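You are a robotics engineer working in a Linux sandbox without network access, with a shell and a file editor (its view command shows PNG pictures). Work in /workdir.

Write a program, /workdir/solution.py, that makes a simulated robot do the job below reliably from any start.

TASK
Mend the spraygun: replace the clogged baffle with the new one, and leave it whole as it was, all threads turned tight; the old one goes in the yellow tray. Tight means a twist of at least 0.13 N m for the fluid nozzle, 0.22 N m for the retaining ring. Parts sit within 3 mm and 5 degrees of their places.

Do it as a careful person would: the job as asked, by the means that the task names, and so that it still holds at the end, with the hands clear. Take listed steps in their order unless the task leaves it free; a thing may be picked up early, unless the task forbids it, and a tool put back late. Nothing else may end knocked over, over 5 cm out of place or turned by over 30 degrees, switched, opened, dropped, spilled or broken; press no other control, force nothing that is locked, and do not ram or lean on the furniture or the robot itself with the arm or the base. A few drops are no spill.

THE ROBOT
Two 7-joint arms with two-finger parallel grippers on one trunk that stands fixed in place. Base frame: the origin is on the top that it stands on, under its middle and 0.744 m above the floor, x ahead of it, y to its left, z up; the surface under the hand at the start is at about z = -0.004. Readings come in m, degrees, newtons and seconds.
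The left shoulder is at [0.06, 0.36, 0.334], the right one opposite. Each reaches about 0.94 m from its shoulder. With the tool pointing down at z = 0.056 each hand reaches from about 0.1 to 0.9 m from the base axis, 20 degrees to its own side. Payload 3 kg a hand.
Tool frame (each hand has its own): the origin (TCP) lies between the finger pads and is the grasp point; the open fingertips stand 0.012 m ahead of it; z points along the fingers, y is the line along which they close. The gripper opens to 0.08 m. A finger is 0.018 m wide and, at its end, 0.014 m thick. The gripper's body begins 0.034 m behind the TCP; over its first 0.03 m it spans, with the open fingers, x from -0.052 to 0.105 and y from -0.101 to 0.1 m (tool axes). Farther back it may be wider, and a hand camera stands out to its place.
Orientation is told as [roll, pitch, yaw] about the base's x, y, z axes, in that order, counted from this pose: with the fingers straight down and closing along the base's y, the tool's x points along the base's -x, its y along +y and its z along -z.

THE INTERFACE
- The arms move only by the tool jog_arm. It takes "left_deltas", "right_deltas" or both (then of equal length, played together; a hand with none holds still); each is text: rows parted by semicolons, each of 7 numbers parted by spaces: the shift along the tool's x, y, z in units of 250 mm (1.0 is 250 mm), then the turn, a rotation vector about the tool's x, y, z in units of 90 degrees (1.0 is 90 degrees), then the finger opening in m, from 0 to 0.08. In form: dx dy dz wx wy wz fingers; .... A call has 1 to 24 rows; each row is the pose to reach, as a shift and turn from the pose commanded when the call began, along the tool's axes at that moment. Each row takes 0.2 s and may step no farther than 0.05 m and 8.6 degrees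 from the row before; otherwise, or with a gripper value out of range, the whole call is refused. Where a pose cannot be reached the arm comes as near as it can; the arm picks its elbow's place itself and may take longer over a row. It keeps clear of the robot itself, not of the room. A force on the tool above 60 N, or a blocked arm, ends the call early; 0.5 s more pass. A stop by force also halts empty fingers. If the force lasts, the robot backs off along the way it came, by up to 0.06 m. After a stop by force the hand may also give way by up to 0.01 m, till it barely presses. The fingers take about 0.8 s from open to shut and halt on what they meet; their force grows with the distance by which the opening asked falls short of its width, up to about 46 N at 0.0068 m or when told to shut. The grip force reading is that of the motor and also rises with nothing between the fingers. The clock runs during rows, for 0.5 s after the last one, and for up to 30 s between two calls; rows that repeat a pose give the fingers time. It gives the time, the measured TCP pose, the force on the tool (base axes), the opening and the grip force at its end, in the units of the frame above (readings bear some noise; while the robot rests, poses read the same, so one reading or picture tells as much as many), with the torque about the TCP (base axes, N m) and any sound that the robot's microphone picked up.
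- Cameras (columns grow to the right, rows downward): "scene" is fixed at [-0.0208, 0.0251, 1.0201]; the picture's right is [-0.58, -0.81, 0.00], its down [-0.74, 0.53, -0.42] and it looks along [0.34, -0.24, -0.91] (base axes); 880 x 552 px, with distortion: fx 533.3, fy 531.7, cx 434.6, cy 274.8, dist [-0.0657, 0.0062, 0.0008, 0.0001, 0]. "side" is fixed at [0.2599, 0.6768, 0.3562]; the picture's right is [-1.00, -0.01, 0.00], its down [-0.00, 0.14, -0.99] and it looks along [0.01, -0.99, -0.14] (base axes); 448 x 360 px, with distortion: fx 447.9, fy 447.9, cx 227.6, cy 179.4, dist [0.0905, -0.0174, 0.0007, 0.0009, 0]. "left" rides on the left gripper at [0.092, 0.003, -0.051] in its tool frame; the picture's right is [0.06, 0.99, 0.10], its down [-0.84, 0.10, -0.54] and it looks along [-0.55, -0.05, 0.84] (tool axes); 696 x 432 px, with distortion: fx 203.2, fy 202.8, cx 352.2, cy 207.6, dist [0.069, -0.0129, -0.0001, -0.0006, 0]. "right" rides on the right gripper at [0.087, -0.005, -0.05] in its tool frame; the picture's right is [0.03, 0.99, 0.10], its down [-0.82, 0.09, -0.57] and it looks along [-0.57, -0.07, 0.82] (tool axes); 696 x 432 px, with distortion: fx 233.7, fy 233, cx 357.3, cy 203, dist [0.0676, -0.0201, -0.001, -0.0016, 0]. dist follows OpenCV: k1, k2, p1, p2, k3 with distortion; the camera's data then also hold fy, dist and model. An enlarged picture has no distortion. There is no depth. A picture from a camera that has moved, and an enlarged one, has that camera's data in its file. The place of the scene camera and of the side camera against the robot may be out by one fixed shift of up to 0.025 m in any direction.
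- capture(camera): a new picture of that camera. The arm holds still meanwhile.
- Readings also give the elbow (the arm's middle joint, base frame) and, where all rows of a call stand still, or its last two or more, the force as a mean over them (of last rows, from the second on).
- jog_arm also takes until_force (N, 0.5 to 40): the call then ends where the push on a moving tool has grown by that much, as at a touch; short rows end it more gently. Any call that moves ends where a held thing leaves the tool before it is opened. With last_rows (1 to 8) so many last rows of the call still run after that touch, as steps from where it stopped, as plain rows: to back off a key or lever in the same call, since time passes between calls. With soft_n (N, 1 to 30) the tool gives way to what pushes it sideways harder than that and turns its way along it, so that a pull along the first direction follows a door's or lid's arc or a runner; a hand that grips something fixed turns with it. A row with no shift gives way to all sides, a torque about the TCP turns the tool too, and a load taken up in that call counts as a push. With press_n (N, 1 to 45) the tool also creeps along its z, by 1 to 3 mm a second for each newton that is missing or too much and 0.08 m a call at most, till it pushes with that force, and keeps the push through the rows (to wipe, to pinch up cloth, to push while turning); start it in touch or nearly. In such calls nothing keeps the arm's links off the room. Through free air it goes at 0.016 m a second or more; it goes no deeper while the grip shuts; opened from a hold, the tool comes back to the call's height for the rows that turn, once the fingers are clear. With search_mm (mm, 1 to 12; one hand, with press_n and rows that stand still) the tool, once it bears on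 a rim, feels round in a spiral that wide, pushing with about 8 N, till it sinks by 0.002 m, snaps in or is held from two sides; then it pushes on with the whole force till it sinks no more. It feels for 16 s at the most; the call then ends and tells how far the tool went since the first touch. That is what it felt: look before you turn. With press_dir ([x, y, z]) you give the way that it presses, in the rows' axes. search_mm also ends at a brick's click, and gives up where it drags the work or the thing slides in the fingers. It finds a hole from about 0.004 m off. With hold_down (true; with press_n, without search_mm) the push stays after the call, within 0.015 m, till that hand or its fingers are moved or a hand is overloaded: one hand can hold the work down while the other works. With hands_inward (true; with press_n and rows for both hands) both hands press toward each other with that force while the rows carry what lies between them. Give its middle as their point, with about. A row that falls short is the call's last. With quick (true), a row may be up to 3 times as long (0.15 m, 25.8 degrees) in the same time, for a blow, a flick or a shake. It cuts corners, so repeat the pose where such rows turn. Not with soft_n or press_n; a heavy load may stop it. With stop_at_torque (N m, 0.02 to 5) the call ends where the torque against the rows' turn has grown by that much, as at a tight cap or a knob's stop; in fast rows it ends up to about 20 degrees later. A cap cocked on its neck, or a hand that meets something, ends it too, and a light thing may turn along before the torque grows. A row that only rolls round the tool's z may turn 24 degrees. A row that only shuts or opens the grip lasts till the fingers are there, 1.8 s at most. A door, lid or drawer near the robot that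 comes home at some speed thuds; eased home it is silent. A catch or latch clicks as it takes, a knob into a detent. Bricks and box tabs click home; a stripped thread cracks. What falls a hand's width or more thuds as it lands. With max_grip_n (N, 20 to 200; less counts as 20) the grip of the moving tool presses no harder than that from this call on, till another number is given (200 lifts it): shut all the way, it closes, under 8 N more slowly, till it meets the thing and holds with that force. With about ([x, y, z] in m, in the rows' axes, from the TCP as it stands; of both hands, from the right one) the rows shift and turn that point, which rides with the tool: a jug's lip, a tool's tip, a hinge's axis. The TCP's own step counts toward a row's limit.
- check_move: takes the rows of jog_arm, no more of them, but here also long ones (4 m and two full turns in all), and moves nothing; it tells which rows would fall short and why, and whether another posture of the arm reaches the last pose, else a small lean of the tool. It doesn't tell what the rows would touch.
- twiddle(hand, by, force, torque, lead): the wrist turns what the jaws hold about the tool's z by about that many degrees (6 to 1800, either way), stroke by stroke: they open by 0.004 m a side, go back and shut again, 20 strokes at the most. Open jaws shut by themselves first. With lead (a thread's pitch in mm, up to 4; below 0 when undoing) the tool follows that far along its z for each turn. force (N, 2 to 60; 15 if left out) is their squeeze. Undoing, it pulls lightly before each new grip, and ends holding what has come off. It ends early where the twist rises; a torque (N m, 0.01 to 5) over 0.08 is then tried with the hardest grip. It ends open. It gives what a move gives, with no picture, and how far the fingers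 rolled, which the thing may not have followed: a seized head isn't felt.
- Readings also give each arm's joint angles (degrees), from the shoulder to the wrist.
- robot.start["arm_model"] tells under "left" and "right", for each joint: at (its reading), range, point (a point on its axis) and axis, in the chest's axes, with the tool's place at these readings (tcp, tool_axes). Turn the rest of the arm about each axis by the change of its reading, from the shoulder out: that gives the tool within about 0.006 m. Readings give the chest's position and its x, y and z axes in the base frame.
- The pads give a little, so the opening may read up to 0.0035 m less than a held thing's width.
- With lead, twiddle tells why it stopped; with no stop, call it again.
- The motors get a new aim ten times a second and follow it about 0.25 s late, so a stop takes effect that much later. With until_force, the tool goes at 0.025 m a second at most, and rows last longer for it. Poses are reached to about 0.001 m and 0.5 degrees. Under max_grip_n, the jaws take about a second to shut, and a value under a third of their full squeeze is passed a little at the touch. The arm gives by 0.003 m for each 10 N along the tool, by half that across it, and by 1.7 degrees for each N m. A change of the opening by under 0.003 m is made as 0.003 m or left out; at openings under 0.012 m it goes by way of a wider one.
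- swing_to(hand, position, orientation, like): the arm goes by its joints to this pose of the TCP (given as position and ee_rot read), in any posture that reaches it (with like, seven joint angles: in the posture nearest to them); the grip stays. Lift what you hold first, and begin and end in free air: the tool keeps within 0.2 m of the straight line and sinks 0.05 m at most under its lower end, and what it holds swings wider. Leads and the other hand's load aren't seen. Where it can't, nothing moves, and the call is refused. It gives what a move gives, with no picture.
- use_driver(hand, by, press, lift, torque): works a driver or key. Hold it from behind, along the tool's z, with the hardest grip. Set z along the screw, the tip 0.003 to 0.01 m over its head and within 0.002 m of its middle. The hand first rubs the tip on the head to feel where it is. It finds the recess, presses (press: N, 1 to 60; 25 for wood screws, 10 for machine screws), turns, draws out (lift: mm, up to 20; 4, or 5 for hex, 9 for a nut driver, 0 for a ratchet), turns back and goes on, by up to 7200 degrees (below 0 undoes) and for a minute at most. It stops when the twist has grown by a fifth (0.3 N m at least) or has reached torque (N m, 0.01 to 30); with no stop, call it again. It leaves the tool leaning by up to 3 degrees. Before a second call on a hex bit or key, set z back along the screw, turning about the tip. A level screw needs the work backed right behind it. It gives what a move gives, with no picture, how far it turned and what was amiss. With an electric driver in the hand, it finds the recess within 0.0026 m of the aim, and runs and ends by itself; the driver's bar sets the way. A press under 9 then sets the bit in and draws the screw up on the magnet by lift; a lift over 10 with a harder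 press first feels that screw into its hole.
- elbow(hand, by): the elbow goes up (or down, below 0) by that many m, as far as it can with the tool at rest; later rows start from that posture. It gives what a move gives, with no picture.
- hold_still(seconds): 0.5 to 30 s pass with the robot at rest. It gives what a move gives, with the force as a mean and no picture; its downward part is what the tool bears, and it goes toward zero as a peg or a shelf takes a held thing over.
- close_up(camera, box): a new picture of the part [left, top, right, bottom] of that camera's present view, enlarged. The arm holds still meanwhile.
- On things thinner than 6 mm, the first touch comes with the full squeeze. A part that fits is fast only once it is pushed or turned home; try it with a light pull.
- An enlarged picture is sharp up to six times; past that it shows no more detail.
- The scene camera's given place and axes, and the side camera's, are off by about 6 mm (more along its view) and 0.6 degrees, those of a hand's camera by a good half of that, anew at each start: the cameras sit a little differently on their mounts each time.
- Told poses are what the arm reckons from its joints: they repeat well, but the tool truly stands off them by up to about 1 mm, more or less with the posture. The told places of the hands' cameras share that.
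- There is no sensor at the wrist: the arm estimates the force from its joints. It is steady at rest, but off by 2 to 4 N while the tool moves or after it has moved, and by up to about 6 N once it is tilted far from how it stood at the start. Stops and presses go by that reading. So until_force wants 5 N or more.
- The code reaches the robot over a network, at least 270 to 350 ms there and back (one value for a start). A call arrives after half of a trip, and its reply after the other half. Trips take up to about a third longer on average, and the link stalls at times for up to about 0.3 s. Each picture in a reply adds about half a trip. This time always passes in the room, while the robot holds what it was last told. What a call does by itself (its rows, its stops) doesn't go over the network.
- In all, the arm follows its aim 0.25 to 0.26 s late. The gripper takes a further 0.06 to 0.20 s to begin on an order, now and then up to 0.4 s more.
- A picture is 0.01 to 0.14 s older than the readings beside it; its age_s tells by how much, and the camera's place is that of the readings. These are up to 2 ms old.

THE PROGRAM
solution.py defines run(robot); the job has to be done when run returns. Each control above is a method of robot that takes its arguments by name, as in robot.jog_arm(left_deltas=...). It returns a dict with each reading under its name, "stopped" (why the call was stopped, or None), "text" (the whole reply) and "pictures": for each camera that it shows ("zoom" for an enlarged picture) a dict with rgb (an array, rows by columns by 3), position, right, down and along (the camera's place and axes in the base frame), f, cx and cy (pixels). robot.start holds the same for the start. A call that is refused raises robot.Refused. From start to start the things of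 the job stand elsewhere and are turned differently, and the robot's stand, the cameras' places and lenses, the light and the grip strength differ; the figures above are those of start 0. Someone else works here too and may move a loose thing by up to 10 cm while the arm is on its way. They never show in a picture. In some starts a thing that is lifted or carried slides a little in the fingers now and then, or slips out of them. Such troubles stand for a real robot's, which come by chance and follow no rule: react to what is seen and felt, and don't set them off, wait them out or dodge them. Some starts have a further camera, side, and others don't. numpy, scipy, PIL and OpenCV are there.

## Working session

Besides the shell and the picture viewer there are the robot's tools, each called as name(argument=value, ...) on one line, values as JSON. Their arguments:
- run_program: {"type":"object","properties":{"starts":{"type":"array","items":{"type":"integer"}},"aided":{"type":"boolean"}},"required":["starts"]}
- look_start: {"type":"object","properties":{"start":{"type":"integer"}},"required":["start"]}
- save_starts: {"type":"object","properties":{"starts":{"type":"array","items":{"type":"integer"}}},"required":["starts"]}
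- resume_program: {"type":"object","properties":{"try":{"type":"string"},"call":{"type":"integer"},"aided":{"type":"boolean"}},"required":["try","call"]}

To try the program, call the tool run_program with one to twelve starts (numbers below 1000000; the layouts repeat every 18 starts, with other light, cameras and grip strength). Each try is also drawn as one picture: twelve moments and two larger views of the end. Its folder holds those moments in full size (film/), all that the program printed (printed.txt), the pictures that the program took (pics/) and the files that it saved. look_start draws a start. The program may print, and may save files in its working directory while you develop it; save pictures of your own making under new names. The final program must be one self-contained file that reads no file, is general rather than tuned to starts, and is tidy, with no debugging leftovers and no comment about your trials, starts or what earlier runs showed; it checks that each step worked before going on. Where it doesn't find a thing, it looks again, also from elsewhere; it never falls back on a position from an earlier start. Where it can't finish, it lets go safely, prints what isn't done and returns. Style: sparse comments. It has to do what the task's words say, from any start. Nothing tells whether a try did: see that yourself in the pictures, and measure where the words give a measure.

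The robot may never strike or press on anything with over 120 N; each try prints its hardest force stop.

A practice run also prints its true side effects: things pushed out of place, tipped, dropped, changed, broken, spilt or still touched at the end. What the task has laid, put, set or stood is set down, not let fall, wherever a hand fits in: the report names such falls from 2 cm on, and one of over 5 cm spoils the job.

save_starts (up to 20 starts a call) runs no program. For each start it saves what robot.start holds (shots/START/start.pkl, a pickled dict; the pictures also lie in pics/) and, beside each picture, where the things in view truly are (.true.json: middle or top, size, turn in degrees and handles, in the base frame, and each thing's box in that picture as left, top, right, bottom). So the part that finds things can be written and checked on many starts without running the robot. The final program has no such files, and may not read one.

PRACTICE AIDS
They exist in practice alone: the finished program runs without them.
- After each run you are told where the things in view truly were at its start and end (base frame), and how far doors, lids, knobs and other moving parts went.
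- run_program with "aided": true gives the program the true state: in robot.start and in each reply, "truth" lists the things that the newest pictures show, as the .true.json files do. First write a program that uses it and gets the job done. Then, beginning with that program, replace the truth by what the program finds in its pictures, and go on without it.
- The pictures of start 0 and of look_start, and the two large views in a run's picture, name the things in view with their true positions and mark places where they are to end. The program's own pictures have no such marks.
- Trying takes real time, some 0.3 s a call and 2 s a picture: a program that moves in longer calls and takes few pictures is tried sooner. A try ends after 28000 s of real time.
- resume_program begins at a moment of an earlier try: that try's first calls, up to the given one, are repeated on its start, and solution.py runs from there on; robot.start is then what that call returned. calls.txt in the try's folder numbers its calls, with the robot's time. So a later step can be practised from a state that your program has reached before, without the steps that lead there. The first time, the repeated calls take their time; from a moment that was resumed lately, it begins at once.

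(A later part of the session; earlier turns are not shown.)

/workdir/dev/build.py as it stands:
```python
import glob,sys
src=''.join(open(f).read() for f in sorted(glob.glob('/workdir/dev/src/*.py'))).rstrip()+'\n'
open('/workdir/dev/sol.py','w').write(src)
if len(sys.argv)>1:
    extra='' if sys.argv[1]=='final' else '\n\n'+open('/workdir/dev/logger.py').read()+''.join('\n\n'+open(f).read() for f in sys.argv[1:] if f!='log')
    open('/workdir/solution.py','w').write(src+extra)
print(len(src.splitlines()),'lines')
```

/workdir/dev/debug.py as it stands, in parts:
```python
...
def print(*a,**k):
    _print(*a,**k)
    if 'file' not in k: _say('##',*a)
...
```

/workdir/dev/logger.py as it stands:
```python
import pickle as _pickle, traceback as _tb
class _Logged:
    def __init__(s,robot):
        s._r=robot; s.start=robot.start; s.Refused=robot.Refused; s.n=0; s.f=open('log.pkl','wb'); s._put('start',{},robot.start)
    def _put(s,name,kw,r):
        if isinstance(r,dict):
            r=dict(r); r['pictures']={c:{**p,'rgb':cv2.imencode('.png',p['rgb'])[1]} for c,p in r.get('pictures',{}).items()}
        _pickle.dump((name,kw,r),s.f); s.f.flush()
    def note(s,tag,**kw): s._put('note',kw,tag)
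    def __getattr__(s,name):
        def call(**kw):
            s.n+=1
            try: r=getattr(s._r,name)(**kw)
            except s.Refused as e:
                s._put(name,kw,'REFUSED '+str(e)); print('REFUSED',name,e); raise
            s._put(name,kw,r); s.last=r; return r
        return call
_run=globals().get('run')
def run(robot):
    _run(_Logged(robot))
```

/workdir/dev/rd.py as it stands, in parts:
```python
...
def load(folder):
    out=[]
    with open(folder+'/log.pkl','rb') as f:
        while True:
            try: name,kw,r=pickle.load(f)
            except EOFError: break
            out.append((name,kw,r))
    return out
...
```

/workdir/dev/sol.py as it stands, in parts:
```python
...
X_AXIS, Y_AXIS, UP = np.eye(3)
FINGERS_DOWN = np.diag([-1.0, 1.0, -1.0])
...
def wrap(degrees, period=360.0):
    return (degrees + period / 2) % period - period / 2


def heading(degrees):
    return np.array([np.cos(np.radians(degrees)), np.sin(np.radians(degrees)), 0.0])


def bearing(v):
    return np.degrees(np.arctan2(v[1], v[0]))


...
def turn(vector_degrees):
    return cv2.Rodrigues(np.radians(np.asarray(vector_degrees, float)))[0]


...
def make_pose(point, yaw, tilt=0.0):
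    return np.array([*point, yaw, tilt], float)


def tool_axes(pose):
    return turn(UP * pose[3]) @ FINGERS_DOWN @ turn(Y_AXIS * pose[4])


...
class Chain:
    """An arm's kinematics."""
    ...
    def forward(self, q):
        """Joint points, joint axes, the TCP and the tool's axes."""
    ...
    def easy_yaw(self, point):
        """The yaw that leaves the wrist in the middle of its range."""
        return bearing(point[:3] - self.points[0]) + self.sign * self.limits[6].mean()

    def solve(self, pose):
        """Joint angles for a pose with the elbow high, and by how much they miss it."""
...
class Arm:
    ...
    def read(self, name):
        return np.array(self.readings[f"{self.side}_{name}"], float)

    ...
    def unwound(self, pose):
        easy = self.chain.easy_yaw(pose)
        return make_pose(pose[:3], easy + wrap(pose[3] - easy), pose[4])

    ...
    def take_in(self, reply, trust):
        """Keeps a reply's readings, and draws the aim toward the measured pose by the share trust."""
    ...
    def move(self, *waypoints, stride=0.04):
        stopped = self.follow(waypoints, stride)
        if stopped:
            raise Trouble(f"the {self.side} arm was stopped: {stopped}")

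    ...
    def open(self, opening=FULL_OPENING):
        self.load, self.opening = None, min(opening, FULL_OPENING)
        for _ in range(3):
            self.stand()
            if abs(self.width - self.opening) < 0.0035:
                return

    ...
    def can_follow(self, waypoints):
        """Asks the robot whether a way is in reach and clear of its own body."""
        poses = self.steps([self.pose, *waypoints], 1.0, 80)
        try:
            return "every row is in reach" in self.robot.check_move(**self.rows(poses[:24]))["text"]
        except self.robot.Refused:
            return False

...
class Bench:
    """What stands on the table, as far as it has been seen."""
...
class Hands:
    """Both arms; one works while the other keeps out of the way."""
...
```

```bash
cd /workdir && cat > dev/checks.py <<'E'
import sys; sys.path.insert(0,'dev')
import pickle,re,collections,numpy as np, sol
from scipy.spatial.transform import Rotation
np.set_printoptions(precision=0,suppress=True,linewidth=220)
folder=sys.argv[1]; want=eval(sys.argv[2])
f=open(folder+'/log.pkl','rb'); n=-1; rd={}
while n<max(want):
    try: name,kw,r=pickle.load(f)
    except EOFError: break
    if name=='note': continue
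    n+=1
    if name=='check_move' and n in want:
        k=list(kw)[0]; s=k.split('_')[0]
        P=np.array(rd[s+'_position']); R=Rotation.from_euler('xyz',rd[s+'_ee_rot'],degrees=True).as_matrix()@sol.FINGERS_DOWN
        out=[]
        for row in ['0 0 0 0 0 0 0']+kw[k].split(';'):
            v=np.array(row.split(),float); A=R@sol.turn(v[3:6]*90)
            out.append('(%d %d %d|%d %d)'%(*((P+R@v[:3]*.25)*1000),sol.wrap(sol.bearing(A[:,1])-90),np.degrees(np.arctan2(A[2,0],-A[2,2]))))
        print(n,s[0],' '.join(out),re.sub(r'.*?\(','',r['text'],1)[:95])
    elif n in want and name in('jog_arm','swing_to','twiddle','elbow'):
        s='left' if 'left_deltas' in kw or kw.get('hand')=='left' else 'right'
        print(n,name,s,*((r[s+'_position'],r[s+'_ee_rot'],r[s+'_joint angles'],r['stopped'] or '') if isinstance(r,dict) else (r,)))
    if isinstance(r,dict): rd.update(r)
E
python3 dev/checks.py runs/023_start39 "[166,167,168,169,172,184]+list(range(305,314))+[350,351]+list(range(376,396))"
```

```text
166 r (258 14 212|104 0) (258 14 212|104 0) (263 -322 212|44 8) (263 -322 82|44 8) (258 -328 33|44 8) (258 -328 17|44 8) row 2: the arm would meet the robot's body; short by 0.021 m and 4.0 degrees; another posture o
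167 r (258 14 212|104 0) (258 14 212|104 0) (320 -154 212|74 4) (263 -322 212|44 8) (263 -322 82|44 8) (258 -328 33|44 8) (258 -328 17|44 8) row 3: the arm would meet the robot's body; short by 0.014 m and 2.0 degrees; another posture o
168 r (258 14 212|104 0) (258 14 212|104 0) (320 14 212|104 0) (319 -322 212|44 8) (263 -322 212|44 8) (263 -322 82|44 8) (258 -328 33|44 8) (258 -328 17|44 8) row 4: the arm would meet the robot's body; short by 0.012 m and 0.0 degrees; another posture o
169 r (258 14 212|104 0) (258 14 239|104 0) (263 -322 240|44 8) (263 -322 82|44 8) (258 -328 33|44 8) (258 -328 17|44 8) row 3: the arm would meet the robot's body; short by 0.144 m and 0.0 degrees; another posture o
172 r (258 14 212|104 0) (258 14 299|104 0) (263 -322 300|44 8) (263 -322 82|44 8) (258 -328 33|44 8) (258 -328 17|44 8) row 3: the arm would meet the robot's body; short by 0.144 m and 0.0 degrees; another posture o
184 r (258 14 212|104 0) (258 14 239|104 0) (261 -158 240|37 4) (265 -332 240|-30 8) (264 -332 82|-30 8) (258 -328 33|-30 8) (258 -328 17|-30 8) row 4: joint 2, 4 at its end (1 is at the shoulder); short by 0.135 m and 0.0 degrees; another 
305 l (319 640 459|-59 0) (319 640 459|-59 0) (257 -328 459|-135 1) (257 -328 82|-135 1) (257 -327 32|-135 1) (257 -327 16|-135 1) row 3: the arm would meet the other arm; short by 0.248 m and 0.0 degrees; another posture of t
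306 l (319 640 459|-59 0) (319 640 459|-59 0) (319 156 459|-97 0) (257 -328 459|-135 1) (257 -328 82|-135 1) (257 -327 32|-135 1) (257 -327 16|-135 1) row 4: the arm would meet the other arm; short by 0.248 m and 0.0 degrees; another posture of t
307 l (319 640 459|-59 0) (319 640 459|-59 0) (319 640 459|-59 0) (319 -328 459|-135 1) (257 -328 459|-135 1) (257 -328 82|-135 1) (257 -327 32|-135 1) (257 -327 16|-135 1) row 3: the arm is stretched; short by 0.013 m and 1.0 degrees; another posture of the arm reach
308 l (319 640 459|-59 0) (319 640 459|-59 0) (288 156 459|-104 0) (257 -328 459|-149 1) (257 -328 82|-149 1) (257 -327 32|-149 1) (257 -327 16|-149 1) row 4: the arm would meet the other arm; short by 0.153 m and 0.0 degrees; another posture of t
309 l (319 640 459|-59 0) (319 640 459|-59 0) (319 156 459|-104 0) (257 -328 459|-149 1) (257 -328 82|-149 1) (257 -327 32|-149 1) (257 -327 16|-149 1) row 4: the arm would meet the other arm; short by 0.149 m and 0.0 degrees; another posture of t
310 l (319 640 459|-59 0) (319 640 459|-59 0) (319 640 459|-59 0) (319 156 459|-104 0) (319 -328 459|-149 1) (257 -328 459|-149 1) (257 -328 82|-149 1) (257 -327 32|-149 1) (257 -327 16|-149 1) row 4: the arm is stretched; short by 0.012 m and 1.0 degrees; another posture of the arm reach
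311 l (319 640 459|-59 0) (319 640 459|-59 0) (288 156 459|-112 0) (256 -327 459|-165 1) (256 -327 82|-165 1) (257 -327 32|-165 1) (257 -327 16|-165 1) row 4: the arm would meet the other arm; short by 0.15 m and 0.0 degrees; another posture of th
312 l (319 640 459|-59 0) (319 640 459|-59 0) (319 156 459|-112 0) (256 -327 459|-165 1) (256 -327 82|-165 1) (257 -327 32|-165 1) (257 -327 16|-165 1) row 4: the arm would meet the other arm; short by 0.153 m and 0.0 degrees; another posture of t
313 l (319 640 459|-59 0) (319 640 459|-59 0) (319 640 459|-59 0) (319 156 459|-112 0) (319 -327 459|-165 1) (256 -327 459|-165 1) (256 -327 82|-165 1) (257 -327 32|-165 1) (257 -327 16|-165 1) row 4: the arm is stretched; short by 0.011 m and 1.0 degrees; another posture of the arm reach
350 l (319 640 459|-59 0) (319 640 459|-59 0) (263 -321 459|-134 -8) (263 -321 82|-134 -8) (258 -327 32|-134 -8) (258 -327 16|-134 -8) every row is in reach
351 l (319 640 459|-59 0) (319 640 459|-59 0) (259 18 459|-120 -10) (259 18 216|-120 -10) (257 16 201|-120 -10) (257 16 151|-120 -10) every row is in reach
376 l (76 -152 73|-134 0) (76 -152 217|-134 0) (256 16 217|-89 0) (256 16 217|-89 0) (256 16 202|-89 0) (257 16 152|-89 0) row 1: the arm would meet the other arm; short by 0.034 m and 0.0 degrees; another posture of t
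377 l (76 -152 73|-134 0) (76 -152 217|-134 0) (319 -68 217|-112 0) (256 16 217|-89 0) (256 16 217|-89 0) (256 16 202|-89 0) (257 16 152|-89 0) row 1: the arm would meet the other arm; short by 0.034 m and 0.0 degrees; another posture of t
378 l (76 -152 73|-134 0) (76 -152 217|-134 0) (319 -152 217|-134 0) (319 16 217|-89 0) (256 16 217|-89 0) (256 16 217|-89 0) (256 16 202|-89 0) (257 16 152|-89 0) row 1: the arm would meet the other arm; short by 0.034 m and 0.0 degrees; another posture of t
379 l (76 -152 73|-134 0) (76 -153 240|-134 0) (256 16 240|-89 0) (256 16 217|-89 0) (256 16 202|-89 0) (257 16 152|-89 0) row 1: the arm would meet the other arm; short by 0.057 m and 0.0 degrees; another posture of t
380 l (76 -152 73|-134 0) (76 -153 240|-134 0) (319 -68 240|-112 0) (256 16 240|-89 0) (256 16 217|-89 0) (256 16 202|-89 0) (257 16 152|-89 0) row 1: the arm would meet the other arm; short by 0.057 m and 0.0 degrees; another posture of t
381 l (76 -152 73|-134 0) (76 -153 240|-134 0) (319 -152 240|-134 0) (319 16 240|-89 0) (256 16 240|-89 0) (256 16 217|-89 0) (256 16 202|-89 0) (257 16 152|-89 0) row 1: the arm would meet the other arm; short by 0.057 m and 0.0 degrees; another posture of t
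382 l (76 -152 73|-134 0) (76 -153 300|-134 0) (256 16 300|-89 0) (256 16 217|-89 0) (256 16 202|-89 0) (257 16 152|-89 0) row 1: the arm would meet the other arm; short by 0.118 m and 0.0 degrees; another posture of t
383 l (76 -152 73|-134 0) (76 -153 300|-134 0) (319 -68 300|-112 0) (256 16 300|-89 0) (256 16 217|-89 0) (256 16 202|-89 0) (257 16 152|-89 0) row 1: the arm would meet the other arm; short by 0.118 m and 0.0 degrees; another posture of t
384 l (76 -152 73|-134 0) (76 -153 300|-134 0) (319 -152 300|-134 0) (319 16 300|-89 0) (256 16 300|-89 0) (256 16 217|-89 0) (256 16 202|-89 0) (257 16 152|-89 0) row 1: the arm would meet the other arm; short by 0.118 m and 0.0 degrees; another posture of t
385 l (76 -152 73|-134 0) (76 -153 370|-134 0) (256 16 370|-89 0) (256 16 217|-89 0) (256 16 202|-89 0) (257 16 152|-89 0) row 1: the arm would meet the other arm; short by 0.189 m and 0.0 degrees; another posture of t
386 l (76 -152 73|-134 0) (76 -153 370|-134 0) (319 -68 370|-112 0) (256 16 370|-89 0) (256 16 217|-89 0) (256 16 202|-89 0) (257 16 152|-89 0) row 1: the arm would meet the other arm; short by 0.189 m and 0.0 degrees; another posture of t
387 l (76 -152 73|-134 0) (76 -153 370|-134 0) (319 -152 370|-134 0) (319 16 370|-89 0) (256 16 370|-89 0) (256 16 217|-89 0) (256 16 202|-89 0) (257 16 152|-89 0) row 1: the arm would meet the other arm; short by 0.189 m and 0.0 degrees; another posture of t
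388 l (76 -152 73|-134 0) (76 -153 460|-134 0) (256 16 460|-89 0) (256 16 217|-89 0) (256 16 202|-89 0) (257 16 152|-89 0) row 1: the arm would meet the other arm; short by 0.278 m and 0.0 degrees; another posture of t
389 l (76 -152 73|-134 0) (76 -153 460|-134 0) (319 -68 460|-112 0) (256 16 460|-89 0) (256 16 217|-89 0) (256 16 202|-89 0) (257 16 152|-89 0) row 1: the arm would meet the other arm; short by 0.278 m and 0.0 degrees; another posture of t
390 l (76 -152 73|-134 0) (76 -153 460|-134 0) (319 -152 460|-134 0) (319 16 460|-89 0) (256 16 460|-89 0) (256 16 217|-89 0) (256 16 202|-89 0) (257 16 152|-89 0) row 1: the arm would meet the other arm; short by 0.278 m and 0.0 degrees; another posture of t
391 l (76 -152 73|-134 0) (76 -152 217|-134 0) (256 16 217|-104 0) (256 16 217|-104 0) (256 16 202|-104 0) (257 16 152|-104 0) row 1: the arm would meet the other arm; short by 0.034 m and 0.0 degrees; another posture of t
392 l (76 -152 73|-134 0) (76 -152 217|-134 0) (319 -68 217|-119 0) (256 16 217|-104 0) (256 16 217|-104 0) (256 16 202|-104 0) (257 16 152|-104 0) row 1: the arm would meet the other arm; short by 0.034 m and 0.0 degrees; another posture of t
393 l (76 -152 73|-134 0) (76 -152 217|-134 0) (319 -152 217|-134 0) (319 16 217|-104 0) (256 16 217|-104 0) (256 16 217|-104 0) (256 16 202|-104 0) (257 16 152|-104 0) row 1: the arm would meet the other arm; short by 0.034 m and 0.0 degrees; another posture of t
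394 l (76 -152 73|-134 0) (76 -153 240|-134 0) (256 16 240|-104 0) (256 16 217|-104 0) (256 16 202|-104 0) (257 16 152|-104 0) row 1: the arm would meet the other arm; short by 0.057 m and 0.0 degrees; another posture of t
395 l (76 -152 73|-134 0) (76 -153 240|-134 0) (319 -68 240|-119 0) (256 16 240|-104 0) (256 16 217|-104 0) (256 16 202|-104 0) (257 16 152|-104 0) row 1: the arm would meet the other arm; short by 0.057 m and 0.0 degrees; another posture of t/workdir/dev/checks.py:19: DeprecationWarning: 'count' is passed as positional argument
  print(n,s[0],' '.join(out),re.sub(r'.*?\(','',r['text'],1)[:95])
```

```bash
cd /workdir && cat > dev/ikfit.py <<'E'
import sys; sys.path.insert(0,'dev')
import pickle,re,glob,numpy as np, sol, rd as RD
from scipy.spatial.transform import Rotation
np.set_printoptions(precision=1,suppress=True,linewidth=220)
def extract(folder,limit=4000):
    f=open(folder+'/log.pkl','rb'); n=-1; rd={}; out=[]
    while n<limit:
        try: name,kw,r=pickle.load(f)
        except EOFError: break
        if name=='note': continue
        n+=1
        if n==0: start={k:r[k] for k in('arm_model','chest position')}
        if name in('jog_arm','check_move') and isinstance(r,dict):
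          for k in [k for k in kw if k.endswith('_deltas')]:
            s=k.split('_')[0]; o='left' if s=='right' else 'right'
            P=np.array(rd[s+'_position']); R=Rotation.from_euler('xyz',rd[s+'_ee_rot'],degrees=True).as_matrix()@sol.FINGERS_DOWN
            rows=[np.array(row.split(),float) for row in ['0 0 0 0 0 0 0']+kw[k].split(';')]
            out.append(dict(n=n,name=name,side=s,start=start,q0=np.array(rd[s+'_joint angles']),qo=np.array(rd[o+'_joint angles']),poses=[(P+R@v[:3]*.25,R@sol.turn(v[3:6]*90)) for v in rows],q1=r.get(s+'_joint angles'),text=r['text'][:400] if name=='check_move' else r['stopped'],opening=rows[-1][6],folder=folder))
        if isinstance(r,dict): rd.update({k:v for k,v in r.items() if k!='pictures'})
    return out
if __name__=='__main__':
    D=extract('runs/023_start39')
    for f in RD.COL: D+=extract(f)
    pickle.dump(D,open('/tmp/ik.pkl','wb')); print(len(D),sum(d['name']=='jog_arm' for d in D))
    print(D[0]['start'])
E
python3 dev/ikfit.py
cat > /tmp/t.py <<'E'
import sys; sys.path.insert(0,'dev')
import pickle,numpy as np,sol,cv2
np.set_printoptions(precision=1,suppress=True,linewidth=220)
D=[d for d in pickle.load(open('/tmp/ik.pkl','rb')) if d['name']=='jog_arm' and not d['text'] and np.abs(d['q1']-d['q0']).max()>25]
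print(len(D))
def sim(d,w,k=0,rest=None):
    ch=sol.Chain(d['start']['arm_model'][d['side']],np.array(d['start']['chest position']),1 if d['side']=='left' else -1)
    q=d['q0'].copy()
    for P,R in d['poses'][1:]:
        for _ in range(3):
            pts,ax,tcp,tool=ch.forward(q)
            e=np.r_[P-tcp,cv2.Rodrigues(R@tool.T)[0].ravel()]
            J=np.vstack([np.cross(ax,tcp-pts).T,ax.T])*w
            q=q+np.degrees(w*(np.linalg.pinv(J)@e))
    return q
E=[]
for d in D[::3]:
    q=sim(d,np.ones(7)); E.append(np.abs(q-d['q1']).max())
    if len(E)<25: print(d['side'][0],len(d['poses']),d['q0'],np.array(d['q1']),q-d['q1'])
print(np.percentile(E,[25,50,75,90,100]))
E
python3 /tmp/t.py
```

```text
4603 268
{'arm_model': {'left': {'at': [27.53, -1.61, 4.01, 116.36, 0.11, 65.27, 31.51], 'range': [[-164.0, 164.0], [-99.0, 99.0], [-164.0, 164.0], [6.0, 174.0], [-164.0, 164.0], [-33.0, 179.0], [-209.0, 119.0]], 'point': [[0.06, 0.36, 0.0], [0.06, 0.36, 0.0], [0.0521, 0.3641, 0.3159], [0.1224, 0.321, 0.3182], [0.4491, 0.1206, 0.2324], [0.4491, 0.1206, 0.2324], [0.5241, 0.0747, 0.1253]], 'axis': [[0.0, 0.0, -1.0], [0.4622, 0.8868, 0.0], [0.025, -0.013, -0.9996], [0.5231, 0.8523, 0.002], [-0.7744, 0.4743, 0.4187], [0.5224, 0.8527, 0.0003], [0.0002, -0.0005, 1.0]], 'slides': [False, False, False, False, False, False, False], 'tcp': [0.5241, 0.0748, 0.0253], 'tool_axes': [[-1.0, -0.0002, 0.0002], [-0.0002, 1.0, 0.0005], [-0.0002, 0.0005, -1.0]]}, 'right': {'at': [-7.34, -27.66, -1.58, 133.38, -0.75, 74.28, -8.55], 'range': [[-164.0, 164.0], [-99.0, 99.0], [-164.0, 164.0], [6.0, 174.0], [-164.0, 164.0], [-33.0, 179.0], [-209.0, 119.0]], 'point': [[0.06, -0.36, 0.0], [0.06, -0.36, 0.0], [-0.0855, -0.3413, 0.2799], [-0.0133, -0.3529, 0.3182], [0.3742, -0.4121, 0.2935], [0.3742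, -0.4121, 0.2935], [0.4612, -0.4251, 0.1865]], 'axis': [[0.0, 0.0, 1.0], [0.1277, 0.9918, 0.0], [-0.4604, 0.0593, 0.8857], [0.1519, 0.9883, 0.0128], [0.9519, -0.1428, -0.2711], [0.1484, 0.9889, 0.0002], [-0.0001, 0.0002, -1.0]], 'slides': [False, False, False, False, False, False, False], 'tcp': [0.4612, -0.4251, 0.0865], 'tool_axes': [[-1.0, -0.0003, 0.0001], [-0.0003, 1.0, 0.0002], [-0.0001, 0.0002, -1.0]]}}, 'chest position': [-0.0002, -0.0, 0.334]}
200
l 19 [ 27.5  -1.6   4.  116.4   0.1  65.3  31.5] [ 27.2 -44.5 -19.4 139.  -25.5  85.1 -84.2] [-0.1  0.1  0.1 -0.2  0.  -0.  -0.3]
l 11 [ 58.9 -24.6  -0.1 150.4   0.3  54.2 -95.1] [  67.4  -17.1   -7.8  154.    -3.5   43.1 -142.5] [ 0.6  0.1 -0.7 -0.   0.  -0.2  0.1]
l 24 [ 40.  -17.9  21.  154.1   8.9  42.8  48.5] [ 41.5 -71.9 -47.6 125.7 -48.  109.9 -58.2] [-0.4  0.1  0.2  0.2 -0.  -0.3 -0.1]
r 17 [-21.  -66.2  77.1 143.1  65.5  78.7   8.4] [-15.8 -49.5  76.3 144.9  54.9  64.9 -84.8] [ 0.   0.  -0.  -0.  -0.1 -0.1 -0.1]
r 23 [ -0.7 -41.6   0.4 140.1 -11.8  79.4 -98.3] [ 19.5 -49.7 101.7 165.3  58.5  56.6 -62. ] [  5.1 -23.7   1.5  -1.9  14.2  20.5  -8.9]
r 11 [ 45.8  33.3  24.8 114.5 -22.   36.2 -35.3] [ 33.6 -14.6  29.4 148.8   9.8  44.4 -49.8] [-0.9  0.   0.6 -0.1  0.5 -0.  -0.6]
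r 25 [  41.4  -13.5   21.2  148.4    6.7   44.7 -183.6] [ 43.5  26.9  16.6 112.8 -11.1  42.  -38.7] [ 0.1 -0.  -0.1 -0.2 -0.4  0.2  0.7]
l 25 [ -42.9  -32.1   -3.4  131.1   -1.7   81.  -105.6] [ -11.8  -47.2   70.   152.9   63.2   63.1 -107.3] [-0.2  0.4  0.1 -0.2 -0.1 -0.1 -0.2]
r 18 [ -0.2 -20.1   0.1 134.9   0.   65.2  -0.2] [ 15.3 -42.2 -11.2 139.3 -19.7  82.3 -90.7] [-0.1 -0.1  0.1  0.1  0.1 -0.2  0.3]
l 14 [  58.5  -12.8   -4.3  152.5   -1.5   40.2 -134. ] [ 47.1 -13.    7.5 152.3   2.4  40.5 -46.7] [ 1.1  0.2 -1.1  0.1 -0.2 -0.2  0. ]
r 17 [ 15.3 -42.1 -11.2 139.3 -19.6  82.3 -90.5] [  6.6  -8.8  52.  144.1  10.6  41.9  37.3] [-0.6 -0.4  0.8  0.1  0.4  0.1 -0.4]
r 18 [  25.8   -6.7   32.7  144.3    5.1   41.4 -138.6] [ -14.6  -42.6   10.6  140.3   -4.4   78.2 -105.6] [ 1.6  0.2 -1.2  0.  -0.9  0.2  0.8]
l 21 [ 19.5 -42.8 -14.2 139.1 -21.7  83.2 -88.3] [  77.2  -33.1    3.1  166.2    2.3   47.2 -137. ] [-0.8 -0.   0.9 -0.   0.8 -0.3 -0.3]
l 17 [ 44.  -40.7  40.1 164.7  31.5  53.2  21.4] [ 40.4 -48.4 -28.  137.9 -31.9  89.7 -77.8] [ 1.1 -0.4 -0.3 -0.  -0.8  0.5  1. ]
r 14 [ 37.6 -21.6  45.5 150.9  21.2  46.7 -61. ] [  53.6  -17.8   29.3  151.6   12.1   44.5 -144.2] [-1.2 -0.1  1.2 -0.2  0.7  0.4 -0.4]
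l 17 [ 20.2  -1.1   4.5 111.7   0.1  69.4  24.7] [ 20.8 -43.3 -15.2 139.4 -22.4  83.3 -87.6] [ 0.3  0.1 -0.1 -0.2 -0.2  0.2  0.1]
l 13 [ 59.2  -4.7   4.2 143.8   0.3  40.9 -45. ] [ 53.4  -4.8   9.9 143.7   1.4  40.9  43.9] [ 1.7  0.1 -1.6  0.  -0.5  0.   0.6]
r 14 [  2.3 -33.2  58.  156.7  37.8  49.2  17.5] [ 17.7 -24.7  41.7 158.2  24.   43.2 -62.8] [ 0.2 -0.  -0.3 -0.1 -0.3  0.2  0.5]
r 16 [ -7.3 -27.7  -1.6 133.4  -0.8  74.3  -8.5] [ 13.  -42.   -9.5 139.5 -18.5  81.8 -91.7] [-0.4 -0.   0.2  0.1  0.1 -0.2 -0. ]
l 13 [  72.7  -15.9  -13.2  154.4   -5.2   41.3 -130.9] [ 61.9 -15.6  -1.9 154.6  -0.6  40.8 -44.3] [-1.3  0.1  1.3 -0.1  0.4  0.3 -0.4]
r 17 [ 12.9 -41.9  -9.5 139.5 -18.5  81.8 -91.5] [  3.5 -20.3  60.2 148.5  25.   44.9  26.5] [-0.2  0.1  0.  -0.1  0.3  0.  -0. ]
r 19 [  32.7  -12.3   30.2  149.4    9.2   41.5 -141.9] [ -11.2  -42.2    7.7  140.3   -6.1   78.6 -103.8] [ 0.9  0.4 -0.2 -0.1 -0.6 -0.2  0.4]
l 20 [ 34.3 -46.5 -24.  138.6 -29.2  87.2 -80.8] [  84.1   -4.9  -10.9  142.8   -1.    42.  -134.3] [ 4.  -0.3 -3.9  0.5 -1.2 -0.3  0.8]
l 19 [ 78.7  -5.   -5.4 143.1  -0.7  41.9  45.8] [ 68.2 -62.9 -39.9 134.9 -46.1 105.5 -61.5] [-0.1 -0.7  0.1  0.5 -0.2  0.1  0.2]
[ 0.4  0.7  1.1  1.9 23.7]
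```

```bash
cd /workdir
python3 - <<'E'
p='/workdir/dev/logger.py'; s=open(p).read()
s=s.replace("            s.n+=1\n","            s.n+=1\n            if s.n>_CAP or __import__('time').process_time()>400: raise RuntimeError('debug cap')\n").replace("class _Logged:","_CAP=800\nclass _Logged:")
open(p,'w').write(s)
E
cat > dev/collect2.py <<'E'
def run(robot):
    robot=_Logged(robot)
    hands=Hands(robot,Bench()); rng=np.random.default_rng(int(abs(robot.start['left_position'][1])*1e4))
    def swing(arm,pose):
        pose=arm.unwound(np.array(pose)*[1,arm.sign,1,arm.sign,1]); q,miss=arm.chain.solve(pose)
        angles = Rotation.from_matrix(tool_axes(pose) @ FINGERS_DOWN).as_euler("xyz", degrees=True)
        t0=robot.last['time_s'] if hasattr(robot,'__dict__') and 'last' in robot.__dict__ and 'time_s' in robot.last else 0
        try: r=robot.swing_to(hand=arm.side,position=pose[:3].tolist(),orientation=angles.tolist(),like=q.tolist())
        except robot.Refused: return
        arm.aim_point, arm.aim_axes = pose[:3], tool_axes(pose); arm.take_in(r,0)
        print('swing',arm.side,q.round(),arm.read('joint angles'),round(r['time_s']-t0,1))
    for arm in hands.arms: swing(arm,(0.30,0.68,0.46,8,0))
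    for arm in hands.arms:
        swing(arm,(0.38,0.06,0.44,-88,0))
        start=arm.pose
        for k in range(90):
            kind=k%3
            if kind==0: c=np.array([0.06,0.36*arm.sign,0]); a=rng.uniform(-110,20)*arm.sign
            elif kind==1: c=np.array([0.06,-0.36*arm.sign,0]); a=rng.uniform(-10,90)*arm.sign
            else: c=np.zeros(3); a=rng.uniform(-70,70)
            z=rng.choice([0.02,0.02,0.08,0.16,0.25,0.35])
            p1=c+heading(a)*0.3+UP*z; p2=c+heading(a)*0.05+UP*z
            if kind==2 and k%2: p1=np.array([0.3,-arm.sign*rng.uniform(0.05,0.2),z]); p2=p1-X_AXIS*0.45
            yaw=arm.chain.easy_yaw(p1)+rng.uniform(-110,110); tilt=rng.choice([0,0,0,-20,20,35])
            mid=make_pose((0.36,p1[1]*.7,max(z,0.1)),yaw,tilt)
            arm.can_follow([mid,make_pose(p1,yaw,tilt),make_pose(p2,yaw,tilt)])
        arm.move(arm.unwound(np.array([0.44,0.45*arm.sign,0.44,-30*arm.sign,0])))
        print('before',arm.read('joint angles'))
        r=robot.elbow(hand=arm.side,by=0.2); arm.take_in(r,0); print('elbow',arm.read('joint angles'),r['text'][-150:])
        swing(arm,(0.30,0.68,0.46,8,0))
E
python3 dev/build.py dev/collect2.py
```

```text
1805 lines
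```

run_program(starts=[39,36,38], aided=true)

```text
start 39: the program ran to its end; ended at 96 s after 190 calls; force stops 0; side effects: none; picture: runs/024_start39/film.png
truly, at the start (base frame, m): baffle middle [0.077, -0.154, 0.003], turned 100.0 degrees; air cap middle [0.258, 0.016, 0.162], turned -92.0 degrees; retaining ring middle [0.258, 0.016, 0.141], turned -92.0 degrees; yellow tray top [0.257, -0.326, 0.002], turned -84.0 degrees; leaflet middle [0.534, -0.023, 0.121], turned -106.0 degrees
truly, at the end (base frame, m): baffle middle [0.077, -0.154, 0.003], turned 100.0 degrees; air cap middle [0.258, 0.016, 0.162], turned -92.0 degrees; retaining ring middle [0.258, 0.016, 0.141], turned -92.0 degrees; yellow tray top [0.257, -0.326, 0.002], turned -84.0 degrees
swing left [-53. -29.   0. 129.   0.  80. -45.] [-5.300e+01 -2.890e+01 -2.000e-01  1.285e+02 -1.000e-01  8.040e+01
 -4.530e+01] 3.2
swing right [-53. -29.  -0. 129.   0.  80. -45.] [-52.6 -28.9  -0.4 128.6  -0.3  80.3 -44.9] 2.4
swing left [ 43. -22.   0. 126.   0.  76. -45.] [ 41.8 -21.9   1.2 125.6   0.2  76.6 -45.2] 3.8
before [ 13.2 -33.2 -21.  132.7 -11.7  79.  -32.3]
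elbow [  3.8 -31.7 -13.6 132.8  -7.4  78.3 -36.4] 3, -44.8]
right_elbow: [0.0111, -0.2969, 0.651]
chest position: [-0.0002, -0.0, 0.334]
chest axes: [[1.0, 0.0, 0.0], [0.0, 1.0, 0.0], [0.0, 0.0, 1.0]]
swing left [-53. -29.   0. 129.   0.  80. -45.] [-52.7 -28.9  -0.5 128.6   0.   80.4 -45.3] 2.6
swing right [ 43. -22.  -0. 126.   0.  76. -45.] [ 4.240e+01 -2.190e+01  7.000e-01  1.256e+02  1.000e-01  7.650e+01
 -4.500e+01] 3.8
before [ 13.9 -33.5 -21.6 132.6 -11.7  79.1 -32. ]
elbow [  4.2 -31.8 -14.1 132.8  -7.4  78.3 -36.3]  reach, approached as far as the arm can: row 1
chest position: [-0.0002, -0.0, 0.334]
chest axes: [[1.0, 0.0, 0.0], [0.0, 1.0, 0.0], [0.0, 0.0, 1.0]]
swing right [-53. -29.  -0. 129.   0.  80. -45.] [-5.270e+01 -2.890e+01 -4.000e-01  1.286e+02 -1.000e-01  8.030e+01
 -4.510e+01] 2.8

start 36: the program ran to its end; ended at 78 s after 190 calls; force stops 0; side effects: none; picture: runs/024_start36/film.png
truly, at the start (base frame, m): baffle middle [0.107, -0.232, 0.002], turned -63.0 degrees; air cap middle [0.299, 0.026, 0.159], turned -87.0 degrees; retaining ring middle [0.299, 0.026, 0.138], turned -87.0 degrees; yellow tray top [0.174, -0.162, 0.0], turned 98.0 degrees; leaflet middle [0.584, -0.147, 0.135], turned -100.0 degrees; cleaner tin middle [0.653, 0.422, 0.056], turned -46.0 degrees
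truly, at the end (base frame, m): baffle middle [0.107, -0.232, 0.002], turned -63.0 degrees; air cap middle [0.299, 0.026, 0.159], turned -87.0 degrees; retaining ring middle [0.299, 0.026, 0.138], turned -87.0 degrees; yellow tray top [0.174, -0.162, 0.0], turned 98.0 degrees
swing left [-53. -29.  -0. 129.  -0.  80. -45.] [-52.6 -28.8  -0.5 128.5  -0.2  80.4 -44.9] 3.0
swing right [-53. -29.  -0. 129.  -0.  80. -45.] [-5.270e+01 -2.910e+01 -4.000e-01  1.288e+02 -1.000e-01  8.000e+01
 -4.490e+01] 2.7
swing left [ 43. -22.  -0. 126.  -0.  76. -45.] [ 41.7 -22.    1.2 125.7   0.6  76.3 -45.4] 3.7
before [ 13.3 -33.4 -21.2 132.8 -11.6  78.9 -32.4]
elbow [  3.3 -31.7 -13.3 132.9  -7.1  78.  -36.7] -44.9]
right_elbow: [0.0098, -0.296, 0.6501]
chest position: [0.0001, -0.0001, 0.3339]
chest axes: [[1.0, 0.0, 0.0], [0.0, 1.0, 0.0], [0.0, 0.0, 1.0]]
swing left [-53. -29.  -0. 129.  -0.  80. -45.] [-5.290e+01 -2.900e+01 -1.000e-01  1.287e+02 -1.000e-01  8.020e+01
 -4.520e+01] 2.6
swing right [ 43. -22.  -0. 126.  -0.  76. -45.] [ 41.9 -21.9   1.1 125.6   0.5  76.4 -45. ] 3.7
before [ 13.4 -33.1 -21.2 132.4 -11.7  79.3 -32.3]
elbow [  3.7 -31.6 -13.5 132.7  -7.4  78.4 -36.5] ach, approached as far as the arm can: row 1
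chest position: [0.0001, -0.0001, 0.3339]
chest axes: [[1.0, 0.0, 0.0], [0.0, 1.0, 0.0], [0.0, 0.0, 1.0]]
swing right [-53. -29.  -0. 129.  -0.  80. -45.] [-53.  -28.8  -0.2 128.5   0.2  80.3 -45.5] 2.5

start 38: the program ran to its end; ended at 88 s after 190 calls; force stops 0; side effects: none; picture: runs/024_start38/film.png
truly, at the start (base frame, m): baffle middle [0.309, -0.017, -0.001], turned -147.0 degrees; air cap middle [0.266, -0.05, 0.157], turned -86.0 degrees; retaining ring middle [0.266, -0.05, 0.136], turned -86.0 degrees; cleaner tin middle [0.59, 0.316, 0.06], turned -50.0 degrees; leaflet middle [0.578, -0.272, 0.134], turned -75.0 degrees
truly, at the end (base frame, m): baffle middle [0.309, -0.017, -0.001], turned -147.0 degrees; air cap middle [0.266, -0.05, 0.157], turned -86.0 degrees; retaining ring middle [0.266, -0.05, 0.136], turned -86.0 degrees
swing left [-53. -29.  -0. 129.   0.  80. -45.] [-52.6 -28.9  -0.3 128.6  -0.3  80.4 -45. ] 3.2
swing right [-53. -29.  -0. 129.   0.  80. -45.] [-52.8 -28.9  -0.2 128.6  -0.2  80.3 -45.1] 2.3
swing left [ 43. -22.  -0. 126.   0.  76. -45.] [ 41.8 -22.    1.2 125.7   0.4  76.3 -45.2] 3.6
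before [ 13.4 -33.4 -21.3 132.7 -11.5  79.  -32.5]
elbow [  3.3 -31.8 -13.4 132.9  -7.1  78.2 -36.7] 45.0]
right_elbow: [0.0109, -0.296, 0.6509]
chest position: [-0.0001, -0.0001, 0.3342]
chest axes: [[1.0, 0.0, 0.0], [0.0, 1.0, 0.0], [0.0, 0.0, 1.0]]
swing left [-53. -29.  -0. 129.   0.  80. -45.] [-52.8 -28.9  -0.2 128.6  -0.2  80.4 -44.9] 2.6
swing right [ 43. -22.  -0. 126.   0.  76. -45.] [ 42.1 -21.9   0.9 125.7   0.4  76.2 -45.3] 3.6
before [ 13.6 -33.2 -21.4 132.4 -11.5  79.4 -32.1]
elbow [  4.3 -31.7 -14.1 132.7  -7.5  78.5 -36.1] ch, approached as far as the arm can: row 1
chest position: [-0.0001, -0.0001, 0.3342]
chest axes: [[1.0, 0.0, 0.0], [0.0, 1.0, 0.0], [0.0, 0.0, 1.0]]
swing right [-53. -29.  -0. 129.   0.  80. -45.] [-52.6 -29.   -0.5 128.6  -0.2  80.2 -44.8] 2.6
```

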